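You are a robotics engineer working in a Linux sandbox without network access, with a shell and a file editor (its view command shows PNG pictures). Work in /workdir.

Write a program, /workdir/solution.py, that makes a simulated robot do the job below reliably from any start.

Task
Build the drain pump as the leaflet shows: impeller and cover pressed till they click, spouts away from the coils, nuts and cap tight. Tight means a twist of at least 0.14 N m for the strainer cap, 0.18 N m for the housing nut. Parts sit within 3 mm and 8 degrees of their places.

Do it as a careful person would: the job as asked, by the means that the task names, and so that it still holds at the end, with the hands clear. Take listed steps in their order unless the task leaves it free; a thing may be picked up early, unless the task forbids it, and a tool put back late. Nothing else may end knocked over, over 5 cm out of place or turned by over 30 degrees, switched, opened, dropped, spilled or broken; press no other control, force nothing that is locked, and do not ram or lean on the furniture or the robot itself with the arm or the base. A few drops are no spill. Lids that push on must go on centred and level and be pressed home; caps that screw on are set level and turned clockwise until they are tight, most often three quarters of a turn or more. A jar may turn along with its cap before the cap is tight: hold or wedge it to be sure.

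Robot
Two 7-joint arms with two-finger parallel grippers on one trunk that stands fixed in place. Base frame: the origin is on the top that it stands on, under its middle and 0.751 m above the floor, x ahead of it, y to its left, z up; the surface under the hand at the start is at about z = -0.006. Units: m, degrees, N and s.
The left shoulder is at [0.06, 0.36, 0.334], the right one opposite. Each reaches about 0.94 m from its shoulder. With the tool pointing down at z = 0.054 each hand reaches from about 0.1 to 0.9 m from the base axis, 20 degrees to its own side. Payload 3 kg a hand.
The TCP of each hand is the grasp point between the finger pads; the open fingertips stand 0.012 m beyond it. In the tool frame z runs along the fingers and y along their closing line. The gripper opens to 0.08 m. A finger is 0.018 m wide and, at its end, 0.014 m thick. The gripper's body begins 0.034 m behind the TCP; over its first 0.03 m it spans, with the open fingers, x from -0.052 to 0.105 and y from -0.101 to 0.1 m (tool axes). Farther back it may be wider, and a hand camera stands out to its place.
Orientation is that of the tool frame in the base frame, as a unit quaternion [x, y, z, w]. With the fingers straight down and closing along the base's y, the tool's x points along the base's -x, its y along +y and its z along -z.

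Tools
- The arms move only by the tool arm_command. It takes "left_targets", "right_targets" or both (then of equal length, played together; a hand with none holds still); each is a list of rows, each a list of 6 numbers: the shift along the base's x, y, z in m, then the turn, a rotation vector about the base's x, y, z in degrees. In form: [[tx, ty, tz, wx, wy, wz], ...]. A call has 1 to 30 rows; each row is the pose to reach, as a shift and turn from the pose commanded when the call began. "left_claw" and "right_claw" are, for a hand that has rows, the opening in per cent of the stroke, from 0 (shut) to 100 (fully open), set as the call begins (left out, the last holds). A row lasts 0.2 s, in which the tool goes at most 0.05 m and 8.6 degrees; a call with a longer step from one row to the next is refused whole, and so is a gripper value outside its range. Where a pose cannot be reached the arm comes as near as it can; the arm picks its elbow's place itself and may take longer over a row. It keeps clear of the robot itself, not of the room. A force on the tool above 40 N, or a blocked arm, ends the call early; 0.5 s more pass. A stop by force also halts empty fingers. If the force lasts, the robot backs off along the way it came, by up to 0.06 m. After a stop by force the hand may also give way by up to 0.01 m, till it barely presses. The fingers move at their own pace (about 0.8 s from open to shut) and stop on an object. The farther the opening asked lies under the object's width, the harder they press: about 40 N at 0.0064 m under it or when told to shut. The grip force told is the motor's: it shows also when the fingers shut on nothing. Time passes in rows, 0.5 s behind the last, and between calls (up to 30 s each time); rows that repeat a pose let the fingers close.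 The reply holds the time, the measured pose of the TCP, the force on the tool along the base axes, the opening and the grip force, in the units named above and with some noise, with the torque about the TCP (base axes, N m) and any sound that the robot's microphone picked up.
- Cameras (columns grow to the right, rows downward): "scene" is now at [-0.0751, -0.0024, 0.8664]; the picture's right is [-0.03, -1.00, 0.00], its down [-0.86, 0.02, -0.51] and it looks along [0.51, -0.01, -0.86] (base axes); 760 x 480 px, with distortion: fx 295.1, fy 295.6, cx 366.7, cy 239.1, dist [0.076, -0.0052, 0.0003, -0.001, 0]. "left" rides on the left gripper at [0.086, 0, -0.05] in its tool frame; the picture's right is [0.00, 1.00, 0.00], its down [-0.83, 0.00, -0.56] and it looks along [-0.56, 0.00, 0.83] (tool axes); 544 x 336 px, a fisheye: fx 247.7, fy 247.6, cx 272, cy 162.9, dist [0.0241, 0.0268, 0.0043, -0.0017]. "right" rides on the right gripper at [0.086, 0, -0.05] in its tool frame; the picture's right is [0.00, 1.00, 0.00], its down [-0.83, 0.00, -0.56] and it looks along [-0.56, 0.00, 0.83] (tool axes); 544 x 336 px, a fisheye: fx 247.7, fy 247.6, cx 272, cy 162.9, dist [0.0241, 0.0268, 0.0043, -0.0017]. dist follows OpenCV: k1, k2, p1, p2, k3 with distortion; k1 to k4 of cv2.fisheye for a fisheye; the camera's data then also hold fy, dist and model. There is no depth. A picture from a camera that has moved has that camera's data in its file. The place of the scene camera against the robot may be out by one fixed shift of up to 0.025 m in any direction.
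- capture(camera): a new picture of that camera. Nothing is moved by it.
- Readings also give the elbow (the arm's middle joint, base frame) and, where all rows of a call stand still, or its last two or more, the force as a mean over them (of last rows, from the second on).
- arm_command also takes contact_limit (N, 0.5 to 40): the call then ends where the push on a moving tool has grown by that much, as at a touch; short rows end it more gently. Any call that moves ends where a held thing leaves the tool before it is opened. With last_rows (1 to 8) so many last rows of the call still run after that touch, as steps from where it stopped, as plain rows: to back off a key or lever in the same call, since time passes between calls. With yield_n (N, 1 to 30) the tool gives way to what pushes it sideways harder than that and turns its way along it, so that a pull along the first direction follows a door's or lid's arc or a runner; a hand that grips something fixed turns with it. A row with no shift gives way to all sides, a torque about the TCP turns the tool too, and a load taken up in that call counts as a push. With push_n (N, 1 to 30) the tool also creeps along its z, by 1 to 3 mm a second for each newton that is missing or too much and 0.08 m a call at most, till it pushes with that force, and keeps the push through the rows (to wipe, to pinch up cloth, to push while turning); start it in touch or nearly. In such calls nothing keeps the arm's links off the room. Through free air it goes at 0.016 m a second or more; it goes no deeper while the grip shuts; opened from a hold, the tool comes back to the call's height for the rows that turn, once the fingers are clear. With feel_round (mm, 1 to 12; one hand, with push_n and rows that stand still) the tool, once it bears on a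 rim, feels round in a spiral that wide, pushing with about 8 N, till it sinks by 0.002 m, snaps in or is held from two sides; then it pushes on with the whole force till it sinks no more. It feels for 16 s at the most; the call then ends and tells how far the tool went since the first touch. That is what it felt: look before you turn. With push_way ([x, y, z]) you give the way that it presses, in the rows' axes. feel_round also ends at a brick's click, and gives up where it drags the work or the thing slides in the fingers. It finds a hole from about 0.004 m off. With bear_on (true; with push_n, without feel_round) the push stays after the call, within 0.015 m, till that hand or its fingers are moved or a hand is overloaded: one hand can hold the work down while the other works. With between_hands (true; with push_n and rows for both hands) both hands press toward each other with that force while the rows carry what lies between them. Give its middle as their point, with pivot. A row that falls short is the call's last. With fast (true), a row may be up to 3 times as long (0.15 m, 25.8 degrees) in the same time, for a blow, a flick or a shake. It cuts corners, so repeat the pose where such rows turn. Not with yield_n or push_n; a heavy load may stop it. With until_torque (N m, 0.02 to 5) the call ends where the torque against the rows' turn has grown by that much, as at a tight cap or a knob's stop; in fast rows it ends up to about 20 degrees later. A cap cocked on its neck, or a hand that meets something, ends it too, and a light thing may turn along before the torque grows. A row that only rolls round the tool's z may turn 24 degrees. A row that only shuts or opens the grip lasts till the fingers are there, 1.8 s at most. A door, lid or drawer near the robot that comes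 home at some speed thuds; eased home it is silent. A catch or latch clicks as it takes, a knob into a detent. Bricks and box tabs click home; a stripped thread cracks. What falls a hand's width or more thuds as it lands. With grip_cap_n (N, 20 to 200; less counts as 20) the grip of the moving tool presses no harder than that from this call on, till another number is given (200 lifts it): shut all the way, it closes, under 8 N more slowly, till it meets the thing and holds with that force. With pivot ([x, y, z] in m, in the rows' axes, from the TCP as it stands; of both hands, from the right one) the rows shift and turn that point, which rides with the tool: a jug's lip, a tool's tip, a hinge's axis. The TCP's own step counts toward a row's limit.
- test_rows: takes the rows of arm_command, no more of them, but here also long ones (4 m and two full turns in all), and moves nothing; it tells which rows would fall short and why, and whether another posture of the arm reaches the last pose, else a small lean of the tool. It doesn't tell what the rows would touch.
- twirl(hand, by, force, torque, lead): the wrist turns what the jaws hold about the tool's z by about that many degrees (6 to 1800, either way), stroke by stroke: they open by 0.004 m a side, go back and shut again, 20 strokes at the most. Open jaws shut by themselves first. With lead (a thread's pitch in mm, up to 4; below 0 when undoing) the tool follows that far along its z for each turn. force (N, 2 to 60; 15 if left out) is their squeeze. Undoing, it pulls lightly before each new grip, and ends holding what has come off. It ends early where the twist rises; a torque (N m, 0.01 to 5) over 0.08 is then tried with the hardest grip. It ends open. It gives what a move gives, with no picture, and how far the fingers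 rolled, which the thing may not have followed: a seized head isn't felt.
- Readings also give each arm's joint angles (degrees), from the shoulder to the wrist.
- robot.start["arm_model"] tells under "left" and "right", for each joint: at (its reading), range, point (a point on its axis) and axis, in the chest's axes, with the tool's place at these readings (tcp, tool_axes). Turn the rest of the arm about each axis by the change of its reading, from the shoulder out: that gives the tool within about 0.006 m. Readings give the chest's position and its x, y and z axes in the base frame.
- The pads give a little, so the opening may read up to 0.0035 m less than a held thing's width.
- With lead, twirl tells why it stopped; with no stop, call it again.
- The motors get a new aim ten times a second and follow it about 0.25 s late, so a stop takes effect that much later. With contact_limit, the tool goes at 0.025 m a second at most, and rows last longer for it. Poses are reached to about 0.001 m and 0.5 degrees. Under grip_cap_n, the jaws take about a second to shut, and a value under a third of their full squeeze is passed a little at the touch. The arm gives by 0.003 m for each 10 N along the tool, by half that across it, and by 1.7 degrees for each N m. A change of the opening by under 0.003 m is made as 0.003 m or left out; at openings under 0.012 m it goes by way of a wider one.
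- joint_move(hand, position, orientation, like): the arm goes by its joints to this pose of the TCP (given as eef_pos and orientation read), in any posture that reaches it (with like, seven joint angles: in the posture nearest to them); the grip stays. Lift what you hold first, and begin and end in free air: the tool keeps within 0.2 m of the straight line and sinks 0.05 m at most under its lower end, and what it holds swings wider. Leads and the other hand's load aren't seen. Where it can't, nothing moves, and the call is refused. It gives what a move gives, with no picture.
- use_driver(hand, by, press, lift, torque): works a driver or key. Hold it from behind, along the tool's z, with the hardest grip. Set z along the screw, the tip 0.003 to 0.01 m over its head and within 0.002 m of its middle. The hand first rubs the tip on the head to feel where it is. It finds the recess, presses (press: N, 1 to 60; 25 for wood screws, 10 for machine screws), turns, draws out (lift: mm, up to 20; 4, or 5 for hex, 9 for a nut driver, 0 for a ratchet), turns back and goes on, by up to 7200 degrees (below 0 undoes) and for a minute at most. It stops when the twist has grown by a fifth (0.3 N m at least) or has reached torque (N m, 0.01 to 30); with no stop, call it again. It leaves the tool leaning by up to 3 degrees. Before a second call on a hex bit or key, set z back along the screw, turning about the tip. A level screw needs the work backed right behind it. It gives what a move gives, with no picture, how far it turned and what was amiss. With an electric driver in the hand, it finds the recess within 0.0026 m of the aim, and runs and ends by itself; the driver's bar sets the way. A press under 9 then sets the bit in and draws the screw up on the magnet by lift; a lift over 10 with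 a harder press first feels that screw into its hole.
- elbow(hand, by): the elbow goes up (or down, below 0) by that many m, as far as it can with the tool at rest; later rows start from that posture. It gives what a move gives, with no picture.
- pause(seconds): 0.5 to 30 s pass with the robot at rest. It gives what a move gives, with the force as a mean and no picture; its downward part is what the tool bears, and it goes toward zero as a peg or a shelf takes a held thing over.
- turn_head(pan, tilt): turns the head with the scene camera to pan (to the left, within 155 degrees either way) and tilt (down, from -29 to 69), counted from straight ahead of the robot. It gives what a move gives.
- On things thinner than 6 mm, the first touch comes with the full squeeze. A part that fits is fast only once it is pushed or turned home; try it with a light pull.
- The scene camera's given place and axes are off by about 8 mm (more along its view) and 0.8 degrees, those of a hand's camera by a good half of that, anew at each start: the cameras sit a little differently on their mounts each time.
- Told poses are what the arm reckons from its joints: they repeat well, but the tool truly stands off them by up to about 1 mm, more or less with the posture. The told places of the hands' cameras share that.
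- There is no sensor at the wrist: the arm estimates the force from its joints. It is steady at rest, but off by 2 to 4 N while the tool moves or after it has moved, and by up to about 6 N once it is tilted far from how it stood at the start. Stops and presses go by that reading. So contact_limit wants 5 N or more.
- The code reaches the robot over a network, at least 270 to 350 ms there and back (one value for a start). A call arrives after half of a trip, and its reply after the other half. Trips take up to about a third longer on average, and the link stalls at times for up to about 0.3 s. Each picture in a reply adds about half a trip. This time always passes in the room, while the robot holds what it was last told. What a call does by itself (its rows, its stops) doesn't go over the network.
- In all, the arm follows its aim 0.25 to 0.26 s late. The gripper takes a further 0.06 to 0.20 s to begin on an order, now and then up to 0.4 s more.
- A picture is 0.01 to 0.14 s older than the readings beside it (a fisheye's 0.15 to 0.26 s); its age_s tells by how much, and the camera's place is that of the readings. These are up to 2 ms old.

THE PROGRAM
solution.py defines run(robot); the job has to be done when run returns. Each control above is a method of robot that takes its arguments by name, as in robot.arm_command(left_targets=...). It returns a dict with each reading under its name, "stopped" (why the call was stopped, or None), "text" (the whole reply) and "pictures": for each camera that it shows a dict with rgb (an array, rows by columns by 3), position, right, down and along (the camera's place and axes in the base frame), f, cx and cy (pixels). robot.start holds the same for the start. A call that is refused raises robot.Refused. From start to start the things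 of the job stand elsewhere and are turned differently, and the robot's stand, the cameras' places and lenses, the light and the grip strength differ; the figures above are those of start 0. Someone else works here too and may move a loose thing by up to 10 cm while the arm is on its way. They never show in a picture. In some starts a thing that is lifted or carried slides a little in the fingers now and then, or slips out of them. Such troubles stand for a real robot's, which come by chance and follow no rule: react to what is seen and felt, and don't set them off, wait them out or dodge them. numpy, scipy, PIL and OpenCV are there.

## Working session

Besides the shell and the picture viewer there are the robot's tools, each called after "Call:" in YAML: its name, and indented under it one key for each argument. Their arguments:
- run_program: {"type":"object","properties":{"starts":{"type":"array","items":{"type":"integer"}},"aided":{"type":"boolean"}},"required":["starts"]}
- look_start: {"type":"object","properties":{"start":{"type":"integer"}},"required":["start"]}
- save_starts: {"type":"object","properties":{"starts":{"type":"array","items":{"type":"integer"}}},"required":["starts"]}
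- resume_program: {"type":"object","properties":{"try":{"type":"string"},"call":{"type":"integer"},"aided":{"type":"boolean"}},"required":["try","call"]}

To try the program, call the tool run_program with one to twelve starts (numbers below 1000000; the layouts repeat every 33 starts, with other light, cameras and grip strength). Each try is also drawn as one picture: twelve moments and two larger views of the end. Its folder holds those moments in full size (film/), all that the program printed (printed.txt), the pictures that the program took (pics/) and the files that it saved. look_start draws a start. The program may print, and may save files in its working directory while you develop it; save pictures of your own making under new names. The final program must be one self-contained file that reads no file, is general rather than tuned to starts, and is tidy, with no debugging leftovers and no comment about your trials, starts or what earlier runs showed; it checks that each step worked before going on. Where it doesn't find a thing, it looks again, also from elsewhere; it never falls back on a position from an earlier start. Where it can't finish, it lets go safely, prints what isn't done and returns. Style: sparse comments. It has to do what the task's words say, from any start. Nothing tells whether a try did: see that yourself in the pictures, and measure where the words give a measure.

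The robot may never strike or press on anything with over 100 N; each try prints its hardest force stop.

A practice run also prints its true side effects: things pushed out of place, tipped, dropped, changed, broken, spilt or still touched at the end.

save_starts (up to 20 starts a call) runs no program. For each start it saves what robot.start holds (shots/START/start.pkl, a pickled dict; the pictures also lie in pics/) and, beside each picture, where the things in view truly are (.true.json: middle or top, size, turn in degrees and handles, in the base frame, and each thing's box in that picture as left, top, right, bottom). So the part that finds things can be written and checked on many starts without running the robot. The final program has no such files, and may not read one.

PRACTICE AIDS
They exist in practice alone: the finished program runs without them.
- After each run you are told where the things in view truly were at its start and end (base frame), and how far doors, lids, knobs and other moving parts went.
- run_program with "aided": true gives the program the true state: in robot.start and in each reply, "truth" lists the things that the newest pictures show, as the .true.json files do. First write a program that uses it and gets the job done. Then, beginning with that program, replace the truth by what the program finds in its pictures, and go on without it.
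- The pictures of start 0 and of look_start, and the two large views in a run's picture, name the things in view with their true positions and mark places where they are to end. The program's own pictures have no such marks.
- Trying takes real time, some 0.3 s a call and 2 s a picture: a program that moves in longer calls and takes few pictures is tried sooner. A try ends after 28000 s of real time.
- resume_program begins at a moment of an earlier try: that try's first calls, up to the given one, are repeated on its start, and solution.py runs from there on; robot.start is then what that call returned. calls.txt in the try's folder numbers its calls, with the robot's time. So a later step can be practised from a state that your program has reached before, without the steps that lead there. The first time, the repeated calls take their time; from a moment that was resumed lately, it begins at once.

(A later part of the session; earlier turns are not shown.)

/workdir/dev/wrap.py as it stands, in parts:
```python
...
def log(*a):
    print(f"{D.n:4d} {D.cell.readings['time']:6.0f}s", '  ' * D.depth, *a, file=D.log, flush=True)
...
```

```bash
cd /workdir; cat /tmp/a.txt /tmp/b.txt; cut -c1-230 runs/027_start36/log.txt | grep -v recognise | sed -n 1,95p
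```

```text
6: | rot R6:2.2 | bea L6:2.3 | imp L24:3.3 pl0 | sea L12:3.0 pr0 | hou L0:1.8 | nut L0:1.6 sr70/0.3 | nut R24:2.4 sr70/0.3 | str R36:4.7 | cap R0:1.1 sr120/0.3 | cov L36:3.3 pl20 26
7: | rot L42:5.2 | bea R6:2.1 | imp L6:1.9 pl0 | sea R0:2.5 pr0 | hou L0:1.7 | nut L0:1.6 sr70/0.3 | nut L12:2.2 sr70/0.5 | str R0:2.0 | cap L0:1.6 sr120/0.3 | cov L36:3.1 pl20 26
8: | rot !!!no arm can take it | bea R6:2.1 | imp L0:1.9 pl0 | sea R0:2.8 pr0 | hou L0:1.4 | nut L6:2.8 sl70/0.4 | nut L0:1.9 sr70/0.3 | str R0:1.9 | cap L6:1.7 sr120/0.3 | cov R18:2.6> L36:3.6 pl20 85
9: | rot R12:2.5 | bea R24:3.2 | imp L36:3.9 pr0 | sea L24:4.0 pr0 | hou R0:1.6 | nut L42:5.6 sr60/2.3 | nut R12:2.1 !!!no arm can turn it | str L30:4.0 | cap R0:1.2 sr120/0.3 | cov L36:3.3 pr20 61
10: | rot L48:5.5 | bea L24:3.3 | imp L12:2.6 pr0 | sea L18:3.5 pr0 | hou R0:1.9 | nut L12:3.0 sr70/0.3 | nut R6:1.9 sr70/0.3 | str R12:2.2 | cap L6:2.1 sr120/0.3 | cov L36:3.5 pl20 67
11: | rot !!!no arm can take it | bea L12:2.4 | imp L12:2.1 pl0 | sea L12:3.4 pr0 | hou L0:1.8 | nut L0:1.8 sl70/0.5 | nut R18:2.0 sr70/0.3 | str R42:5.1 | cap L6:1.7 sr120/0.3 | cov L36:4.4 pr20 52
12: | rot L36:6.7 | bea R6:2.1 | imp L6:1.9 pl0 | sea R6:2.7 pr0 | hou L0:1.7 | nut L6:1.5 sl70/0.4 | nut L0:1.9 sr70/0.4 | str R6:2.0 | cap L0:1.9 sr120/0.4 | cov L24:2.7> L36:3.5 pr20 69
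13: | rot L6:2.2 | bea R6:2.7 | imp R6:1.9 pl0 | sea R6:2.9 pl0 | hou R6:1.9 | nut L18:2.0 sr70/0.4 | nut !!!no arm can take it | str L0:2.0 | cap L0:1.3 sl120/0.3 | cov !!!no arm can take it 163
14: | rot !!!no arm can take it | bea L12:2.2 | imp L6:1.7 pl0 | sea L12:2.8 pl0 | hou R12:2.3 | nut R24:2.6 sr70/1.6 | nut R42:5.1 sl70/0.3 | str L6:2.0 | cap R12:2.2 sl120/0.3 | cov L30:3.5 pl20 83
15: | rot R6:2.1 | bea L6:2.3 | imp L6:1.9 pl0 | sea L30:3.8 pr0 | hou L6:1.9 | nut L12:2.4 sl70/0.4 | nut L6:2.6 sr70/0.3 | str R0:1.9 | cap L0:1.4 sr120/0.3 | cov R36:4.3 pr20 37
16: | rot L6:2.1 | bea R12:2.6 | imp R18:3.2 pl0 | sea L12:2.9 pl0 | hou R12:1.9 | nut R24:2.7 sl70/0.4 | nut R18:5.3 sl70/0.3 | str L6:2.0 | cap R36:3.3 sl120/0.3 | cov R36:3.1 pr20 55
17: | rot R12:2.3 | bea L18:2.7 | imp L36:3.6 pr0 | sea L12:3.1 pr0 | hou R0:1.1 | nut L6:1.6 sr70/0.3 | nut R12:2.0 sr70/0.4 | str R24:3.6 | cap R0:1.5 sr120/0.3 | cov L36:3.2 pl20 50
18: | rot R6:2.1 | bea R6:2.2 | imp L12:2.0 pr0 | sea R6:2.7 pr0 | hou L0:1.7 | nut L6:2.2 sl70/0.4 | nut L12:2.3 sr70/0.3 | str R0:1.9 | cap L0:1.5 sr120/0.3 | cov !!!no arm can take it 97
19: | rot L24:3.5 | bea R24:3.2 | imp L24:2.3 pr0 | sea L24:3.9 pr0 | hou R0:1.8 | nut !!!no arm can take it | nut L6:1.9 sr70/0.6 | str !!!no arm can take it | cap R6:1.5 sr120/0.3 | cov L24:3.2> R24:5.2 pr20 91
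20: | rot L6:2.2 | bea R12:2.5 | imp L0:1.6 pl0 | sea R0:2.4 pl0 | hou R6:1.9 | nut R30:3.3 sr70/0.4 | nut L18:2.5 sl70/0.3 | str R12:2.3 | cap L12:2.1 sl120/0.3 | cov R36:3.3 pr20 28
21: | rot !!!no arm can take it | bea L24:3.3 | imp R12:2.1 pr0 | sea L18:3.3 pr0 | hou R0:1.6 | nut L6:1.9 sr70/0.3 | nut R6:1.7 sr70/0.4 | str L18:2.7 | cap R0:1.6 sr120/0.3 | cov L36:3.1 pl20 56
22: | rot !!!no arm can take it | bea R6:2.4 | imp L0:1.1 pl0 | sea L6:2.9 pl0 | hou R6:2.0 | nut R24:2.6 sl70/0.4 | nut R12:3.5 sl70/0.3 | str L6:2.0 | cap L0:1.1 sl120/0.3 | cov L48:28.3 pr20 214
23: | rot R6:2.1 | bea R6:2.1 | imp R0:1.8 pl0 | sea R12:3.2 pr0 | hou L0:1.9 | nut L0:1.4 sl70/0.4 | nut L0:1.9 sr70/0.3 | str L12:2.3 | cap L0:1.6 sr120/0.3 | cov R30:3.3> R36:3.8 pr20 64
24: | rot L6:2.2 | bea L18:2.7 | imp L0:1.7 pl0 | sea L12:2.7 pl0 | hou R18:2.6 | nut R24:2.3 sr65/0.9 | nut R18:2.2> L6:1.9 sl70/0.3 | str L0:2.0 | cap L12:2.2 sl120/0.3 | cov L36:4.2 pl20 45
25: | rot L6:2.3 | bea L36:4.4 | imp L6:1.8 pr0 | sea L12:3.0 pr0 | hou L0:1.4 | nut L0:2.0 sr70/0.3 | nut L6:1.9 sr70/0.6 | str R12:2.6 | cap R0:1.1 sr120/0.3 | cov L12:2.1> R30:5.3 pr20 55
26: | rot L6:2.1 | bea L0:1.9 | imp L0:1.9 pl0 | sea L12:3.0 pl0 | hou L24:2.3 | nut R30:3.0 sl70/1.4 | nut R54:6.4 sl50/0.3 | str L12:2.2 | cap L30:3.2 sl120/0.3 | cov L36:3.2 pl20 31
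27: | rot L6:2.2 | bea L12:2.7 | imp L0:1.8 pl0 | sea L12:2.8 pl0 | hou R30:2.8 | nut R24:2.6 sl55/2.0 | nut R36:5.2> L6:1.6 !!!no arm can turn it | str L12:2.2 | cap R42:4.1 sl120/0.3 | cov L36:3.2 pl20 41
28: | rot ? | bea R6:2.1 | imp R0:1.7 pl0 | sea L24:3.7 pr0 | hou L6:1.9 | nut L6:1.7 sl70/0.4 | nut L0:2.2 sr70/0.3 | str R18:3.2 | cap R0:1.5 sr120/0.3 | cov R30:3.3 pr20 25
29: | rot L12:2.4 | bea L12:2.5 | imp L12:1.8 pl0 | sea L18:3.4 pr0 | hou L0:1.8 | nut L30:3.4 sr70/0.3 | nut L18:3.4 sr70/0.4 | str L54:7.1> R6:2.0 | cap L0:1.9 sr120/0.3 | cov L36:3.4 pl20 45
30: | rot L24:3.2 | bea L12:2.6 | imp L12:2.1 pr0 | sea L18:3.3 pr0 | hou L0:1.9 | nut L6:2.0 sr70/0.3 | nut R12:2.1 sr70/0.5 | str L48:5.9 | cap L6:1.8 sr120/0.3 | cov L36:3.2 pl20 35
31: | rot L54:8.1 | bea R6:2.1 | imp L6:1.7 pl0 | sea R6:2.7 pr0 | hou L0:1.9 | nut L0:1.5 sr70/0.3 | nut L12:2.5 sr70/0.4 | str R12:2.4 | cap L0:1.6 sr120/0.3 | cov L42:3.9 pl20 90
32: | rot R24:3.4 | bea L30:3.7 | imp L30:3.1 pr0 | sea L30:3.9 pr0 | hou R0:1.6 | nut !!!no arm can take it | nut R6:1.9 sr46/0.6 | str R24:4.1 | cap R6:2.0 sr120/0.3 | cov L36:3.5 pr20 83
   1      2s    . l 4 [ 0.   0.  33.5  0.   0.   0. ] {} at [535.8 -47.8 350.2] F [0.7, -0.2, -2.4] Tz -0.18 gap 0.08 0.0 
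   4     10s    survey 0
  41     61s    find_pump -> True pump err [-0.33  0.37 -5.44 -0.09] [6]
  54     94s      . r 14 [-79.53  89.03 -32.47 -50.48 -29.13  43.95] {} at [ 292.1 -168.1  128.1] F [0.3, 0.8, 1.7] Tz -0.08 gap 0.08 0.0 
  55     94s    calibrate -> right True [ 3.08 -0.06 -6.74 -0.02  0.16  0.27] pump err [-0.61  0.68 -0.19 -0.29] [32]
  57    104s      . r 20 [ 103.66 -323.07  111.68   25.81  -25.65 -107.58] {} at [ 395.2 -491.6  240.6] F [0.1, 2.1, -0.8] Tz 0.08 gap 0.08 0.0 
  59    105s      . r 1 [ -3.28 -10.61   1.86   0.36  -0.8   -2.98] {} at [ 392.5 -501.9  242. ] F [0.3, -0.1, -1.0] Tz 0.02 gap 0.08 0.0 
  69    132s      . l 11 [  17.77 -199.06 -240.09  -12.81   45.88   17.88] {} at [-86.18  23.24 140.69] F [1.4, 1.4, -0.6] Tz 0.0 gap 0.08 0.1 
  72    136s      . l 11 [-174.38   79.    267.86   12.17  -43.57   -6.24] {} at [270.2 -92.1 401.7] F [1.1, 0.7, -1.2] Tz -0.09 gap 0.08 0.0 
  76    144s      . l 20 [ -69.4   105.87   40.47   35.44   16.8  -114.85] {} at [ 269.6 -136.7  206.7] F [1.4, -1.1, 0.1] Tz 0.11 gap 0.08 0.0 
  78    147s      . l 7 [-17.37  37.61  10.18  16.22   5.36 -35.79] {} at [252.2 -98.  216.9] F [0.7, -0.7, 0.2] Tz 0.08 gap 0.08 0.1 
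  80    151s      . l 10 [  20.58 -121.39  -83.19   16.04  -11.91  -51.08] {} at [ 272.3 -219.9  133.7] F [0.3, 1.9, -1.8] Tz 0.06 gap 0.08 0.1 
  83    155s      . l 14 [117.49  20.75  32.66 -21.86  54.65  43.67] {} at [-32.94  -6.54 173.69] F [-0.7, 0.8, -1.2] Tz -0.12 gap 0.08 0.0 
  84    155s    calibrate -> left True [ 0.52 -2.9  -0.03 -0.35  0.5  -0.07] pump err [-0.55  0.52 -0.59 -0.35] [50]
  84    155s  explore -> 
      rotor err [-0.41  0.14  0.45] tilt 1.0/0 yaw 0.0/-68.0
      bearing err [-1.23  1.92  2.97] tilt 0.7/0 yaw -0.7/-15.0
      impeller err [-0.76 -0.07 -0.32] tilt 0.3/0 yaw 2.6/-176.0
      seal err [-1.01  0.13  0.31] tilt 3.3/0 yaw 0.3/-93.0
      housing err [-0.52  0.63  0.84] tilt 0.1/0 yaw 87.4/87.0
      first housing nut err [-0.25  0.23  0.03] tilt 1.4/0 yaw 0.0/121.0
      second housing nut err [-0.68 -0.15  0.3 ] tilt 2.2/0 yaw 0.1/-9.0
      strainer err [-0.63  0.33  2.03] tilt 0.0/0 yaw 0.0/-36.0
      strainer cap err [0.56 0.43 0.4 ] tilt 2.9/0 yaw -0.5/99.0
      terminal cover err [-0.2   0.96 -0.42] tilt 1.1/0 yaw 17.3/-163.0 [169]
  84    155s  install ======== rotor
  90    184s      . l 19 [-29.97  44.61  15.83 -41.24   5.37 -92.31] {} at [163.7  39.3 130.5] F [0.4, -0.4, -0.1] Tz -0.1 gap 0.08 0.1 
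  91    184s    inspect -> True err [-0.54 -0.08 -0.39] tilt 0.0/0 yaw 0.0/-68.0 [18]
  91    184s    next_move -> left cost 2.2 lean 12 direct [3]
  91    184s    take 
  92    189s      . l 1 [0. 0. 0. 0. 0. 0.] {'grip_cap_n': 200, 'left_claw': 32.5} at [163.7  39.3 130.4] F [0.4, -0.3, -0.1] Tz -0.1 gap 0.0262 0.1 
  94    193s      . l 11 [126.25 -85.57 267.59   6.29 -12.31 -18.1 ] {} at [289.7 -46.1 398.2] F [0.9, -0.2, -0.6] Tz -0.16 gap 0.0262 0.0 
  96    197s      . l 12 [-134.24   82.02 -307.51    4.87   -9.1    28.67] {} at [155.   36.   90.3] F [2.9, -0.1, -0.6] Tz 0.21 gap 0.0262 0.1 
  97    197s      refine take 0.73
  98    200s      . l 9 [  0.43  -0.65 -44.61   0.13   0.23   0.2 ] {'contact_limit': 8} at [155.8  34.6  46.3] F [0.8, 0.4, 1.5] Tz 0.11 gap 0.0262 0.1 
  99    201s      . l 1 [0. 0. 0. 0. 0. 0.] {'left_claw': 0.0} at [155.7  34.7  46. ] F [1.0, 0.2, 1.4] Tz 0.11 gap 0.011 39.3 
 100    201s      refine take 0.78
 100    201s      see_load -> 0.78 err [-0.64 -0.17 -0.09] tilt 0.6/1 yaw 0.2/-68.0 [0]
 101    204s      . l 5 [-0.7   1.3  44.3  -0.22 -0.57 -0.42] {} at [154.8  36.6  90.4] F [1.5, -0.1, -2.3] Tz -0.02 gap 0.011 38.8 
 101    204s    take -> err [ 0.26 -0.2   0.01] tilt 0.5/0 yaw -0.3/-69.0 [16]
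 101    204s    insert 
 101    204s      hover 
 103    208s        . l 13 [214.47 -66.04 308.1  -23.42   0.94  63.39] {} at [369.9 -29.3 398.3] F [0.1, 1.3, -1.9] Tz 0.06 gap 0.011 39.2 
 105    210s          see_load -> 0.75 err [ 0.32 -0.68 -0.07] tilt 0.5/0 yaw 70.5/2.0 [0]
 105    210s          see_load -> 0.74 err [ 0.31 -0.66 -0.05] tilt 0.5/0 yaw 70.5/2.0 [0]
 105    210s          see_load -> 0.48 err [ 0.75 -1.64 -0.07] tilt 8.0/0 yaw 70.2/2.0 [0]
 105    210s          see_load -> 0.54 err [ 0.19 -0.39 -1.18] tilt 8.7/0 yaw 70.2/2.0 [0]
 105    210s        check_load -> err [ 0.11 -0.3  -0.39] tilt 0.1/0 yaw 70.5/2.0 [0]
 105    210s          refine track_pump 0.71
 105    210s        track_pump -> 1 pump err [-0.26  0.4  -0.59 -0.47] [0]
 106    213s      . l 4 [ -0.32  -0.28 -15.99  -0.16   0.     0.07] {'contact_limit': 6} at [  1.04  -0.23 128.09] F [0.7, 0.7, 0.5] Tz -0.04 gap 0.011 38.9 
 107    214s      . l 2 [ 0.98  0.32 -7.69 -0.16  0.    0.07] {'contact_limit': 6} at [  0.19   1.   120.09] F [0.0, 0.8, 0.4] Tz 0.04 gap 0.011 39.6 
 108    217s      . l 11 [ -0.52   0.32 -41.69   0.31  -0.26  -0.39] {'contact_limit': 6} at [ 0.14  0.72 78.89] F [1.0, 0.4, 0.6] Tz 0.1 gap 0.011 38.7 
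 108    217s      let_go 
 109    219s        . l 1 [0. 0. 0. 0. 0. 0.] {'left_claw': 26.2} at [ 0.17  0.5  78.69] F [1.1, 0.4, 1.3] Tz 0.11 gap 0.021 0.0 
 110    221s        . l 7 [ 0.  0. 66.  0.  0.  0.] {} at [  0.09   0.09 145.19] F [0.4, -0.8, -0.9] Tz -0.1 gap 0.021 0.1 
 118    241s        refine track_pump 0.69
 118    241s      track_pump -> 2 pump err [-0.56  0.45 -0.59 -0.32] [0]
 118    241s      refine height_off 0.66
 118    241s    height_off -> 0.6 err [ 0.91 -0.83  0.06] tilt 1.5/0 yaw -124.3/2.0 TRUE on pump [-0.62 -0.85 20.  ] home 20 tilt 0 yaw 126.0 [16]
 118    241s  install -> DONE rotor TRUE on pump [-0.62 -0.85 20.  ] home 20 tilt 0 yaw 126.0 [78]
 118    241s  install ======== bearing
 124    253s    inspect -> True err [-0.67  0.32 -0.41] tilt 0.0/0 yaw 0.0/-15.0 [11]
 124    253s    next_move -> right cost 1.9 lean 6 direct [1]
 124    253s    take 
 125    256s      . r 1 [0. 0. 0. 0. 0. 0.] {'grip_cap_n': 200, 'right_claw': 57.5} at [424.6  84.1  98. ] F [1.2, -0.3, -0.2] Tz 0.09 gap 0.046 0.1 
 127    258s      refine take 0.67
 128    262s      . r 10 [  0.35   0.56 -45.06  -0.29   0.    -0.11] {'contact_limit': 8} at [399.5  82.   17.2] F [0.4, 0.0, 1.2] Tz 0.04 gap 0.046 0.1 
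 129    264s      . r 1 [0. 0. 0. 0. 0. 0.] {'right_claw': 0.0} at [399.4  82.   17.4] F [0.1, -0.1, 1.4] Tz 0.05 gap 0.0304 39.2 
 130    264s      refine take 0.59
 130    264s      see_load -> 0.62 err [-0.24  0.5   1.14] tilt 0.6/0 yaw -0.1/-15.0 [0]
 131    266s      . r 5 [-0.1  -1.   45.1   0.63 -0.16  0.25] {} at [399.6  80.6  62.2] F [-1.6, 0.2, -3.4] Tz 0.0 gap 0.0304 38.5 
 131    266s    take -> err [-0.46  0.51 -0.62] tilt 0.2/1 yaw -0.0/-15.0 [14]
 131    266s    insert 
 131    266s      hover 
 133    268s          see_load -> 0.73 err [-0.05  0.19  0.84] tilt 0.3/0 yaw -34.3/-49.0 [0]
 133    268s          see_load -> 0.73 err [-0.06  0.18  0.85] tilt 0.3/0 yaw -34.3/-49.0 [0]
 133    268s          see_load -> 0.68 err [ 0.79  0.55 -0.25] tilt 2.4/0 yaw -34.3/-49.0 [0]
 133    268s          see_load -> 0.69 err [-1.23 -0.47  2.24] tilt 2.7/0 yaw -34.3/-49.0 [0]
 133    268s        check_load -> err [ 0.7   0.35 -0.44] tilt 0.2/0 yaw -34.3/-49.0 [0]
 133    268s          refine track_pump 0.64
 133    268s        track_pump -> 1 pump err [ 0.04  0.86 -0.59 -0.16] [0]
 134    271s      . r 4 [  0.52   0.34 -16.17   0.15   0.03   0.26] {'contact_limit': 6} at [  0.56  -0.32 114.79] F [-0.8, 0.5, 0.3] Tz 0.12 gap 0.0304 39.0 
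 135    272s      . r 2 [ 0.72  0.34 -7.97 -0.21  0.06  0.17] {'contact_limit': 6} at [ -0.72   0.5  107.09] F [-0.4, 0.6, 0.1] Tz 0.07 gap 0.0304 39.0 
 136    275s      . r 8 [ -0.68  -0.26 -28.77   0.12   0.02  -0.32] {'contact_limit': 6} at [-0.41  0.22 80.29] F [-1.7, 0.2, 0.7] Tz 0.09 gap 0.0305 39.1 stopped in row 8 (right hand): the force on the tool changed by as much as 
 136    275s      let_go 
 137    276s        . r 1 [0. 0. 0. 0. 0. 0.] {'right_claw': 51.3} at [-0.41  0.22 80.29] F [-1.1, 0.6, 0.2] Tz 0.09 gap 0.0414 0.1 
 138    278s        . r 6 [ 0.   0.  52.5  0.   0.   0. ] {} at [  0.2    0.04 133.09] F [-0.7, 0.7, -2.7] Tz -0.02 gap 0.0414 0.2 
 142    285s        refine track_pump 0.70
 142    285s      track_pump -> 2 pump err [-0.76  0.59 -0.59 -0.37] [0]
 142    285s      refine height_off 0.73
 142    285s    height_off -> 3.1 err [-0.09  0.45 -0.02] tilt 6.2/7 yaw -124.2/-48.0 TRUE on pump [ 0.21 -0.3  62.  ] home 59.5 tilt 7 yaw 76.0 [7]
 142    285s    press 
 143    288s      . r 1 [0. 0. 0. 0. 0. 0.] {'right_claw': 22.5} at [ -3.16   4.29 167.68] F [-0.5, -0.3, 0.2] Tz 0.08 gap 0.0184 0.1 
 145    295s      . r 7 [  0.29  -0.09 -32.91  -0.02  -0.01  -0.03] {'contact_limit': 6} at [ 5.53 -3.11 99.09] F [-0.6, -2.0, 0.5] Tz 0.08 gap 0.0184 0.1 
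```

```bash
cd /workdir && cat > dev/lg.py <<'E'
import sys, re, glob
# usage: lg.py run_start from to [mode]   mode: b brief, m moves
d = glob.glob(f'/workdir/runs/*{sys.argv[1].replace("_", "_start")}')[-1]; a, b = int(sys.argv[2]), int(sys.argv[3]); mode = sys.argv[4] if len(sys.argv) > 4 else 'b'
for l in open(d + '/log.txt'):
    m = re.match(r'\s*(\d+)\s+(\d+)s\s+(.*)', l)
    if not m or not a <= int(m[1]) <= b: continue
    t = m[3].strip()
    if mode != 'v' and re.match(r'(see_load|refine|recognise|hover$|let_go$|take$|insert$|track_pump ->)', t): continue
    if mode == 'b' and re.match(r'\.|check_load|take ->|inspect -> True', t) and 'heard' not in t and 'limit' not in t.split('gap')[-1]: continue
    if mode == 'm' and t.startswith('.') and '{}' in t and not re.search(r'stopped|heard', t): continue
    t = re.sub(r"stopped in row (\d+) \(\w+ hand\): the force on the tool changed.*?(?=heard|$)", r'TOUCH\1 ', t)
    t = re.sub(r"stopped in row (\d+) \(\w+ hand\): the t(wist|orque).*?(?=heard|$)", r'TORQ\1 ', t)
    t = re.sub(r"(-?\d+\.\d)\d(?=[\s\]])", r'\1', t) if t.startswith('.') and 'torque' not in t else t
    t = re.sub(r"\s+", ' ', t).replace("'", '').replace('contact_limit', 'cl').replace('[ ', '[').replace('left_', '').replace('right_', '').replace(' ]', ']').replace(', ', ' ').replace('. ', ' ')
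    print(m[1], re.sub(r' \[\d+\]$', '', t)[:210])
E
python3 dev/lg.py 027_36 142 300 m
```

```text
142 height_off -> 3.1 err [-0.09 0.45 -0.02] tilt 6.2/7 yaw -124.2/-48.0 TRUE on pump [0.21 -0.3 62.] home 59.5 tilt 7 yaw 76.0
142 press
143  r 1 [0 0 0 0 0 0.] {claw: 22.5} at [-3.1 4.2 167.6] F [-0.5 -0.3 0.2] Tz 0.0 gap 0.0184 0.1
145  r 7 [0.2 -0.0 -32.9 -0.0 -0.0 -0.0] {cl: 6} at [5.5 -3.1 99.0] F [-0.6 -2.0 0.5] Tz 0.0 gap 0.0184 0.1
146  r 4 [0.0 0.1 -14.5 -0.0 -0.0 -0.1] {cl: 6} at [5.4 -2.9 87.5] F [0.3 0.0 -0.4] Tz 0.0 gap 0.0184 0.0 TOUCH4 
147  r 8 [0 0 0 0 0 0.] {push_n: 10} at [4.5 -2.7 85.8] F [-4.7 -2.8 12.3] Tz -0.0 gap 0.0184 0.1
152 height_off -> 0.7 err [0.02 0.7 -0.34] tilt 1.4/0 yaw -124.4/-49.0 TRUE on pump [0.21 -0.3 60.] home 59.5 tilt 0 yaw 75.0
152 install -> DONE bearing TRUE on pump [0.21 -0.3 60.] home 59.5 tilt 0 yaw 75.0
152 install ======== impeller
158 inspect -> True err [-0.54 -0.26 0.12] tilt 0.0/0 yaw 4.2/-176.0
158 next_move -> right cost 1.5 lean 6 direct
159  r 1 [0 0 0 0 0 0.] {grip_cap_n: 200 claw: 64.4} at [418.5 -89.4 93.] F [0.1 1.3 0.7] Tz 0.0 gap 0.0514 0.0
162  r 9 [0.4 -0.2 -44.6 0.1 0.1 -0.1] {cl: 8} at [405.5 -68.3 9.8] F [0.3 0.5 -1.1] Tz 0.1 gap 0.0514 0.0
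163  r 1 [0 0 0 0 0 0.] {claw: 0.0} at [405.5 -68.3 10.] F [0.4 0.3 -1.1] Tz 0.1 gap 0.0335 39.8
165 take -> err [-0.65 0.06 0.22] tilt 0.1/0 yaw 4.2/-176.0
168 check_load -> err [-0.93 0.13 2.08] tilt 6.0/4 yaw -34.8/143.0
170 check_load -> err [-1.52 -0.19 2.16] tilt 0.3/1 yaw -34.6/143.0
171  r 4 [-0.1 -0.2 -16.4 0.1 -0.0 0.3] {cl: 6} at [0.0 -0.8 113.6] F [0.0 0.9 -0.1] Tz 0.2 gap 0.0335 38.8
172  r 2 [-0.0 -0.3 -7.0 -0.2 -0.1 -0.2] {cl: 6} at [1.3 -0.7 107.2] F [-1.0 1.1 0.9] Tz 0.1 gap 0.0335 39.3
173  r 4 [0.6 0.7 -14.1 -0.2 -0 -0.2] {cl: 6} at [0.5 -1.1 103.0] F [-0.7 0.3 -0.9] Tz -0.0 gap 0.0335 39.1 TOUCH3 
174  r 2 [0 0 0 0 0 0.] {push_n: 6 feel_round: 3} at [2.6 -0.5 93.9] F [-0.4 1.0 0.9] Tz -0.0 gap 0.0335 38.7 stopped in row 2 (right hand): it sank and bears again or is held from two sides; the commanded pose is 
175  r 1 [0 0 -0.8 0 0 0.] {cl: 6} at [2.4 -0.5 93.8] F [-1.2 0.8 3.3] Tz 0.0 gap 0.0335 38.9
176  r 1 [0 0 0 0 0 0.] {claw: 58.1} at [2.4 -0.6 92.4] F [0.1 -0.3 -0.3] Tz 0.1 gap 0.0465 0.0
181 height_off -> 0.8 err [-0.45 0.68 0.26] tilt 0.7/0 yaw -96.5/143.0 TRUE on pump [-0.35 0.53 75.] home 75 tilt 0 yaw -93.0
181 press
182  l 1 [0 0 0 0 0 0.] {claw: 0.0} at [60.7 726.1 316.2] F [-0.4 0.0 -1.9] Tz 0.0 gap 0.0 30.2
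189  l 7 [0.2 -0.3 -32.8 -0.1 -0.0 -0.0] {cl: 6} at [-0.7 0.3 118.4] F [0.1 0.7 0.4] Tz 0.0 gap 0.0 30.2
190  l 4 [-0.6 -0.4 -13.9 -0.1 0.0 -0.1] {cl: 6} at [0.3 0.3 105.5] F [0.4 0.7 -0.1] Tz 0.0 gap 0.0 30.2 TOUCH4 
191  l 8 [0 0 0 0 0 0.] {push_n: 15} at [1.2 1.0 105.3] F [-1.1 4.0 14.3] Tz -0.0 gap 0.0 30.1
192  l 8 [0 0 0 0 0 0.] {push_n: 23} at [1.2 0.9 104.4] F [-4.9 8.7 22.8] Tz 0.0 gap 0.0 30.6 heard: snap
202 height_off -> -0.0 err [-0.07 0.44 0.41] tilt 0.4/0 yaw -96.6/143.0 TRUE on pump [0.21 -0.3 74.] home 75 tilt 0 yaw -93.0
202 install -> DONE impeller TRUE on pump [0.21 -0.3 74.] home 75 tilt 0 yaw -93.0
202 install ======== seal
209 inspect -> True err [-0.41 -1.13 -3.2] tilt 10.3/0 yaw 127.3/-93.0
209 next_move -> right cost 3.5 lean 6 direct
210  r 1 [0 0 0 0 0 0.] {grip_cap_n: 200 claw: 25.0} at [283.2 23.7 103.1] F [1.1 -0.8 -0.2] Tz -0.0 gap 0.0195 0.1
213  r 10 [-0.5 0.3 -45.2 -0.0 0.0 0.0] {cl: 8} at [281.5 -2.5 16.9] F [-0.4 0.0 1.0] Tz 0.0 gap 0.0195 0.0
214  r 1 [0 0 0 0 0 0.] {claw: 0.0} at [281.5 -2.5 17.8] F [-1.1 -1.0 2.8] Tz 0.0 gap 0.0055 38.8
216 take -> err [0.87 0.9 0.16] tilt 10.5/9 yaw 127.4/-90.0
218 check_load -> err [0.84 -0.58 -0.27] tilt 5.6/6 yaw 130.5/-86.0
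220 check_load -> err [0.56 0.08 -0.06] tilt 0.2/0 yaw 145.5/-72.0
221  r 4 [-0.8 0.1 -15.5 -0.3 -0 0.3] {cl: 6} at [11.4 18.5 123.0] F [1.0 2.2 -0.1] Tz 0.1 gap 0.0052 38.8
222  r 2 [0.1 -0.3 -8.3 0.1 -0.1 -0.1] {cl: 6} at [11.8 18.9 114.7] F [-1.5 -0.9 0.0] Tz 0.0 gap 0.0052 38.6
223  r 2 [0.0 0.2 -7.0 0.1 -0.1 -0.1] {cl: 6} at [11.9 19.0 107.6] F [1.0 -0.3 0.3] Tz 0.2 gap 0.0052 39.3
224  r 1 [0 0 0 0 0 0.] {claw: 18.8} at [11.9 19.0 107.7] F [1.1 -0.3 0.4] Tz 0.2 gap 0.0152 0.2
229 height_off -> 0.5 err [0.29 0.35 0.38] tilt 1.4/0 yaw -124.4/-71.0 TRUE on pump [0.21 -0.3 59.5] home 60 tilt 0 yaw 53.0
229 press
230  r 1 [0 0 0 0 0 0.] {claw: 55.0} at [-4.7 0.1 164.9] F [-0.6 -0.4 -1.8] Tz 0.1 gap 0.0442 0.0
232  r 7 [-0.3 -0.1 -32.8 -0.0 0.1 0.1] {cl: 6} at [5.7 -3.4 96.7] F [-0.9 -1.1 -1.1] Tz 0.2 gap 0.0442 0.1
233  r 4 [0.5 0.1 -14.7 -0.0 0.1 0.1] {cl: 6} at [5.3 -3.2 82.8] F [0.2 1.0 0.4] Tz 0.2 gap 0.0441 0.0 TOUCH4 
234  r 8 [0 0 0 0 0 0.] {push_n: 10} at [5.6 -3.5 82.9] F [0.8 0.6 -1.2] Tz 0.0 gap 0.0441 0.0 stopped in row 3 (right hand): the force on the tool passed its limit at 43 N (the readings are from after the stop); t
235 press
236  l 1 [0 0 0 0 0 0.] {claw: 55.0} at [60 725.3 315.6] F [0.0 0.5 -1.6] Tz -0.1 gap 0.0436 0.1
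243  l 7 [0.5 -0.7 -32.9 0.1 -0.0 -0.2] {cl: 6} at [-0.0 0.6 94.2] F [1.0 0.7 0.7] Tz 0.0 gap 0.0436 0.0
244  l 4 [-0.5 0.2 -13.7 0.1 -0.0 0.2] {cl: 6} at [0.5 -0.1 81.3] F [0.7 -0.1 2.2] Tz 0.0 gap 0.0437 0.1
245  l 8 [0 0 0 0 0 0.] {push_n: 10} at [0.4 0.2 81.3] F [1.0 2.5 8.9] Tz 0.1 gap 0.0436 0.0
254 height_off -> 0.6 err [0.17 0.1 0.56] tilt 1.4/0 yaw -124.3/-71.0 TRUE on pump [0.21 -0.3 59.5] home 60 tilt 0 yaw 53.0
254 install -> DONE seal TRUE on pump [0.21 -0.3 59.5] home 60 tilt 0 yaw 53.0
254 install ======== housing
260 inspect -> True err [-0.2 0.59 -0.48] tilt 0.0/0 yaw 87.6/87.0
260 next_move -> right cost 1.5 lean 6 direct
261  r 1 [0 0 0 0 0 0.] {grip_cap_n: 200 claw: 77.5} at [352.1 -559.2 169.3] F [-0.4 -0.6 -0.2] Tz 0.0 gap 0.0621 0.0
264  r 9 [0.2 -0.4 -44.8 -0.2 0.0 0.1] {cl: 8} at [360.9 -553.1 75.] F [-1.3 -0.5 -0.3] Tz 0.1 gap 0.0621 0.0
265  r 1 [0 0 0 0 0 0.] {claw: 0.0} at [360.9 -553.1 75.1] F [-1.2 -0.7 -0.5] Tz 0.1 gap 0.0475 38.8
267 take -> err [0.42 0.06 -0.53] tilt 0.2/1 yaw 87.5/87.0
269 check_load -> err [-0.53 0.38 0.81] tilt 0.2/1 yaw -124.5/-124.0
270  r 4 [0.0 -0.4 -16.1 -0.0 -0.1 0.0] {cl: 6} at [0.2 -0.4 179.1] F [-1.6 0.2 -0.4] Tz 0.1 gap 0.0474 38.9
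271  r 2 [0.4 0.1 -7.6 0.1 0.2 0.2] {cl: 6} at [0.2 0.2 171.7] F [-0.7 -0.6 -0.1] Tz 0.1 gap 0.0473 38.4
272  r 10 [-0.1 0.5 -36.7 0.0 -0.2 -0.2] {cl: 6} at [-0.7 0.2 157.5] F [-0.5 -0.1 -0.1] Tz 0.1 gap 0.0473 38.0 TOUCH6 
273  r 2 [0 0 0 0 0 0.] {push_n: 6 feel_round: 3} at [-0.8 -2.3 156.3] F [-3.1 2.0 5.5] Tz -0.2 gap 0.0467 35.8
274  r 6 [0 0 -21.3 0 0 0.] {cl: 6} at [-1.3 -1.2 153.9] F [-0.7 0.7 -1.6] Tz 0.1 gap 0.0467 35.9 TOUCH3 
275  r 2 [0 0 0 0 0 0.] {push_n: 6 feel_round: 3} at [6.1 3.8 149.0] F [0.2 1.7 2.9] Tz 0.2 gap 0.0467 36.2
276  r 4 [0 0 -14 0 0 0.] {cl: 6} at [6.5 3.9 149.0] F [0.0 -0.2 -0.4] Tz 0.0 gap 0.0467 36.3 TOUCH2 
277  r 2 [0 0 0 0 0 0.] {push_n: 6 feel_round: 3} at [7.0 5.8 149.0] F [0.9 4.7 4.4] Tz 0.1 gap 0.0467 36.8
278  r 4 [0 0 -14 0 0 0.] {cl: 6} at [7.1 6.1 149.0] F [-0.9 3.1 0.7] Tz 0.0 gap 0.0467 36.5 TOUCH2 
279  r 1 [0 0 0 0 0 0.] {claw: 71.2} at [8.3 6.6 149.1] F [-0.7 0.5 0.5] Tz 0.1 gap 0.0568 0.1
284 height_off -> None err [6.7 -1.46 -12.58] tilt 0.0/7 yaw -124.5/-136.0 TRUE on pump [2.93 -7.02 72.] home 60 tilt 7 yaw -12.0
284 recover
288 height_off -> None err [7.15 -1.34 -12.58] tilt 0.0/7 yaw -124.3/-136.0 TRUE on pump [2.93 -7.02 72.] home 60 tilt 7 yaw -12.0
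294 inspect -> False
294 END 781
```

```bash
cd /workdir && python3 dev/lg.py 027_63 0 1000 b | cut -c1-170 | head -70; echo; python3 dev/lg.py 027_33 0 1000 b | cut -c1-170 | head -64
```

```text
4 survey 0
41 find_pump -> True pump err [7.58 -8.16 -12.24 -0.88]
61 calibrate -> right True [-3.96 3.39 2.84 0.22 -0.42 0.46] pump err [0.16 0.31 -0.25 0.3]
79 calibrate -> left True [2.58 -3.81 3.14 -0.89 0.06 -0.35] pump err [0.07 0.15 -0.22 0.27]
79 explore ->
79 install ======== rotor
85 next_move -> left cost 2.8 lean 24 direct
104 height_off -> -0.1 err [0.35 0.37 -0.37] tilt 0.8/0 yaw 42.3/-12.0 TRUE on pump [-0.67 0.21 20.] home 20 tilt 0 yaw -54.0
104 install -> DONE rotor TRUE on pump [-0.67 0.21 20.] home 20 tilt 0 yaw -54.0
104 install ======== bearing
110 next_move -> left cost 2.2 lean 12 direct
128 height_off -> 0.5 err [-0.77 -0.23 -0.2] tilt 0.9/0 yaw 42.0/96.0 TRUE on pump [0.08 -0.46 60.] home 59.5 tilt 0 yaw 54.0
128 install -> DONE bearing TRUE on pump [0.08 -0.46 60.] home 59.5 tilt 0 yaw 54.0
128 install ======== impeller
134 next_move -> left cost 1.7 lean 6 direct
152 height_off -> 0.3 err [0.32 -0.14 0.1] tilt 0.8/0 yaw 71.4/71.0 TRUE on pump [-0.67 0.21 75.] home 75 tilt 0 yaw 29.0
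152 press
158  l 8 [0 0 0 0 0 0.] {push_n: 23} at [1.1 -0.7 104.1] F [-4.8 1.0 23.1] Tz 0.1 gap 0.0 26.3 heard: snap
163 height_off -> -0.6 err [-0.37 -0.11 0.18] tilt 0.7/0 yaw 71.3/71.0 TRUE on pump [0.08 -0.46 74.] home 75 tilt 0 yaw 29.0
163 install -> DONE impeller TRUE on pump [0.08 -0.46 74.] home 75 tilt 0 yaw 29.0
163 install ======== seal
169 next_move -> left cost 3.2 lean 18 direct
189 height_off -> 2.6 err [0.1 -0.25 -0.11] tilt 5.7/5 yaw 42.3/-98.0 TRUE on pump [1.49 -0.38 62.5] home 60 tilt 5 yaw -140.0
189 press
199 press
213 height_off -> 2.1 err [-0.13 -0.48 0.35] tilt 4.5/5 yaw 42.3/-98.0 TRUE on pump [1.49 -0.38 61.5] home 60 tilt 5 yaw -140.0
213 recover
217 height_off -> 2.1 err [-0.16 -0.44 0.33] tilt 4.8/5 yaw 42.3/-98.0 TRUE on pump [1.49 -0.38 61.5] home 60 tilt 5 yaw -140.0
217 press
227 press
241 height_off -> 0.3 err [0.37 -0.29 0.59] tilt 1.9/0 yaw 42.3/-97.0 TRUE on pump [0.75 0.28 59.5] home 60 tilt 0 yaw -139.0
241 install -> DONE seal TRUE on pump [0.75 0.28 59.5] home 60 tilt 0 yaw -139.0
241 install ======== housing
247 next_move -> left cost 1.5 lean 0 direct
267 height_off -> -0.8 err [-0.27 -0.64 -1.05] tilt 0.5/0 yaw 42.4/42.0 TRUE on pump [1.27 0.31 60.] home 60 tilt 0 yaw 0.0
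267 install -> DONE housing TRUE on pump [1.27 0.31 60.] home 60 tilt 0 yaw 0.0
267 install ======== first housing nut
279 next_move -> left cost 1.2 lean 6 direct
302 height_off -> 5.8 err [-0.18 0.03 -0.42] tilt 1.1/0 yaw 42.1/117.0 TRUE on pump [0.37 -0.03 72.] home 66 tilt 0 yaw 75.0
302 screw
310 height_off -> 6.2 err [0.37 0.41 -0.02] tilt 0.7/0 yaw 41.6/117.0 TRUE on pump [0.37 -0.03 72.] home 66 tilt 0 yaw 75.0
418 height_off -> -0.0 err [0.21 -0.41 -0.24] tilt 1.0/0 yaw 41.2/94.0 TRUE on pump [0.14 1.06 66.] home 66 tilt 0 yaw 53.0
418 install -> DONE first housing nut TRUE on pump [0.14 1.06 66.] home 66 tilt 0 yaw 53.0
418 install ======== second housing nut
425 next_move -> left cost 2.0 lean 18 direct
437 hover TROUBLE the arm did not arrive: stopped in row 3 (left hand): the held thing left the tool; the commanded pose is now the measured one
437 insert TROUBLE the arm did not arrive: stopped in row 3 (left hand): the held thing left the tool; the commanded pose is now the measured one
437 recover
444 inspect -> False
460 next_move -> left cost 4.8 lean 36 direct
483 height_off -> 5.9 err [-0.28 0.52 -0.34] tilt 0.7/0 yaw 41.0/107.0 TRUE on pump [-0.5 -0.57 72.] home 66 tilt 0 yaw 66.0
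483 screw
491 height_off -> 5.9 err [0.17 0.35 -0.33] tilt 1.0/0 yaw 41.2/107.0 TRUE on pump [-0.5 -0.57 72.] home 66 tilt 0 yaw 66.0
591 REFUSED arm_command was refused: row 1 steps farther than a row can; nothing moved
591 screw TROUBLE arm_command was refused: row 1 steps farther than a row can; nothing moved
591 recover
597 height_off -> -0.1 err [0.1 -0.17 -0.39] tilt 1.3/0 yaw 40.2/80.0 TRUE on pump [0.58 -0.13 66.] home 66 tilt 0 yaw 40.0
597 screw
754 screw TROUBLE it did not get tight
754 recover
762 height_off -> -0.2 err [0.38 0.14 -0.47] tilt 0.2/0 yaw 40.4/73.0 TRUE on pump [0.58 -0.13 66.] home 66 tilt 0 yaw 33.0
762 screw
919 screw TROUBLE it did not get tight
919 recover
926 height_off -> -0.6 err [0.12 -0.11 -0.86] tilt 0.3/0 yaw 40.8/67.0 TRUE on pump [-0.82 -0.25 66.] home 66 tilt 0 yaw 27.0
926 screw
962 END 2400

5 survey 0
42 find_pump -> True pump err [0.99 4.16 -0.81 -0.54]
57 calibrate -> right True [3.29 -1.44 1.06 0.09 0.02 -0.04] pump err [-0.03 0.06 0.67 -0.4]
76 calibrate -> left True [5.19 -5.51 -7.65 0.08 0.07 -0.44] pump err [-0.48 0.3 0.71 -0.46]
76 explore ->
76 install ======== rotor
84 next_move -> left cost 1.7 lean 6 direct
103 height_off -> -0.2 err [-0.13 0.53 0.49] tilt 0.6/0 yaw 138.6/-73.0 TRUE on pump [0.13 -0.46 20.] home 20 tilt 0 yaw 148.0
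103 install -> DONE rotor TRUE on pump [0.13 -0.46 20.] home 20 tilt 0 yaw 148.0
103 install ======== bearing
111 next_move -> left cost 1.8 lean 6 direct
129 height_off -> 0.5 err [-0.24 0.8 0.7] tilt 0.5/0 yaw 138.6/-133.0 TRUE on pump [0.13 -0.46 60.] home 59.5 tilt 0 yaw 88.0
129 install -> DONE bearing TRUE on pump [0.13 -0.46 60.] home 59.5 tilt 0 yaw 88.0
129 install ======== impeller
137 next_move -> right cost 2.6 lean 18 direct
161 height_off -> -0.3 err [-0.15 0.07 -0.55] tilt 0.9/0 yaw -171.3/69.0 TRUE on pump [0.13 -0.46 76.] home 75 tilt 0 yaw -70.0
161 press
169  l 8 [0 0 0 0 0 0.] {push_n: 15} at [-1.2 0.5 103.5] F [-0.1 1.6 14.7] Tz -0.0 gap 0.0 20.7 heard: snap
174 height_off -> -1.3 err [-0.14 0.09 0.44] tilt 0.7/0 yaw -171.3/69.0 TRUE on pump [0.13 -0.46 74.] home 75 tilt 0 yaw -70.0
174 install -> DONE impeller TRUE on pump [0.13 -0.46 74.] home 75 tilt 0 yaw -70.0
174 install ======== seal
180 next_move -> right cost 2.8 lean 6 direct
203 height_off -> 1.7 err [-0.32 -0.08 -0.08] tilt 5.1/5 yaw 138.5/133.0 TRUE on pump [-1.28 -0.36 62.5] home 60 tilt 5 yaw -6.0
203 press
209 press
219 height_off -> 2.3 err [-0.14 -0.38 0.53] tilt 4.2/5 yaw 138.7/132.0 TRUE on pump [-1.28 -0.36 62.5] home 60 tilt 5 yaw -7.0
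219 recover
224 height_off -> 2.0 err [-0.04 -0.59 0.21] tilt 4.7/5 yaw 138.5/132.0 TRUE on pump [-1.28 -0.36 62.5] home 60 tilt 5 yaw -7.0
224 press
230 press
240 height_off -> 1.9 err [0.19 -0.24 0.09] tilt 4.6/6 yaw 138.6/133.0 TRUE on pump [-1.28 -0.36 62.5] home 60 tilt 6 yaw -6.0
240 install -> DONE seal TRUE on pump [-1.28 -0.36 62.5] home 60 tilt 6 yaw -6.0
240 install ======== housing
246 next_move -> right cost 1.2 lean 0 direct
252 take TROUBLE the fingers did not close on it properly
252 recover
262 inspect -> False
274 inspect -> False
280 inspect -> False
286 inspect -> False
292 inspect -> False
298 inspect -> False
298 survey 8
341 inspect -> False
347 next_move -> right cost 1.2 lean 0 direct
372 height_off -> -0.6 err [-0.12 0.46 0.15] tilt 0.3/0 yaw 139.3/139.0 TRUE on pump [-0.75 0.32 60.] home 60 tilt 0 yaw 0.0
372 install -> DONE housing TRUE on pump [-0.75 0.32 60.] home 60 tilt 0 yaw 0.0
372 install ======== first housing nut
380 next_move -> left cost 1.5 lean 6 direct
405 height_off -> 5.3 err [-1.25 0.07 0.01] tilt 0.5/0 yaw 139.0/-161.0 TRUE on pump [-0.24 -0.35 72.] home 66 tilt 0 yaw 60.0
405 screw
562 screw TROUBLE it did not get tight
562 recover
569 height_off -> -0.4 err [-0.41 0.69 0.31] tilt 0.6/0 yaw 136.5/166.0 TRUE on pump [-0.02 -0.1 66.] home 66 tilt 0 yaw 30.0
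569 screw
682 height_off -> 0.2 err [-0.75 0.57 0.95] tilt 0.8/0 yaw 136.4/157.0 TRUE on pump [-0.02 -0.1 66.] home 66 tilt 0 yaw 21.0
682 install -> DONE first housing nut TRUE on pump [-0.02 -0.1 66.] home 66 tilt 0 yaw 21.0
682 install ======== second housing nut
694 next_move -> right cost 1.6 lean 18 direct
715 height_off -> 5.7 err [0.01 -0.2 0.42] tilt 0.3/0 yaw 136.3/-137.0 TRUE on pump [0.46 0.55 72.] home 66 tilt 0 yaw 87.0
715 screw
736 END 2400
```

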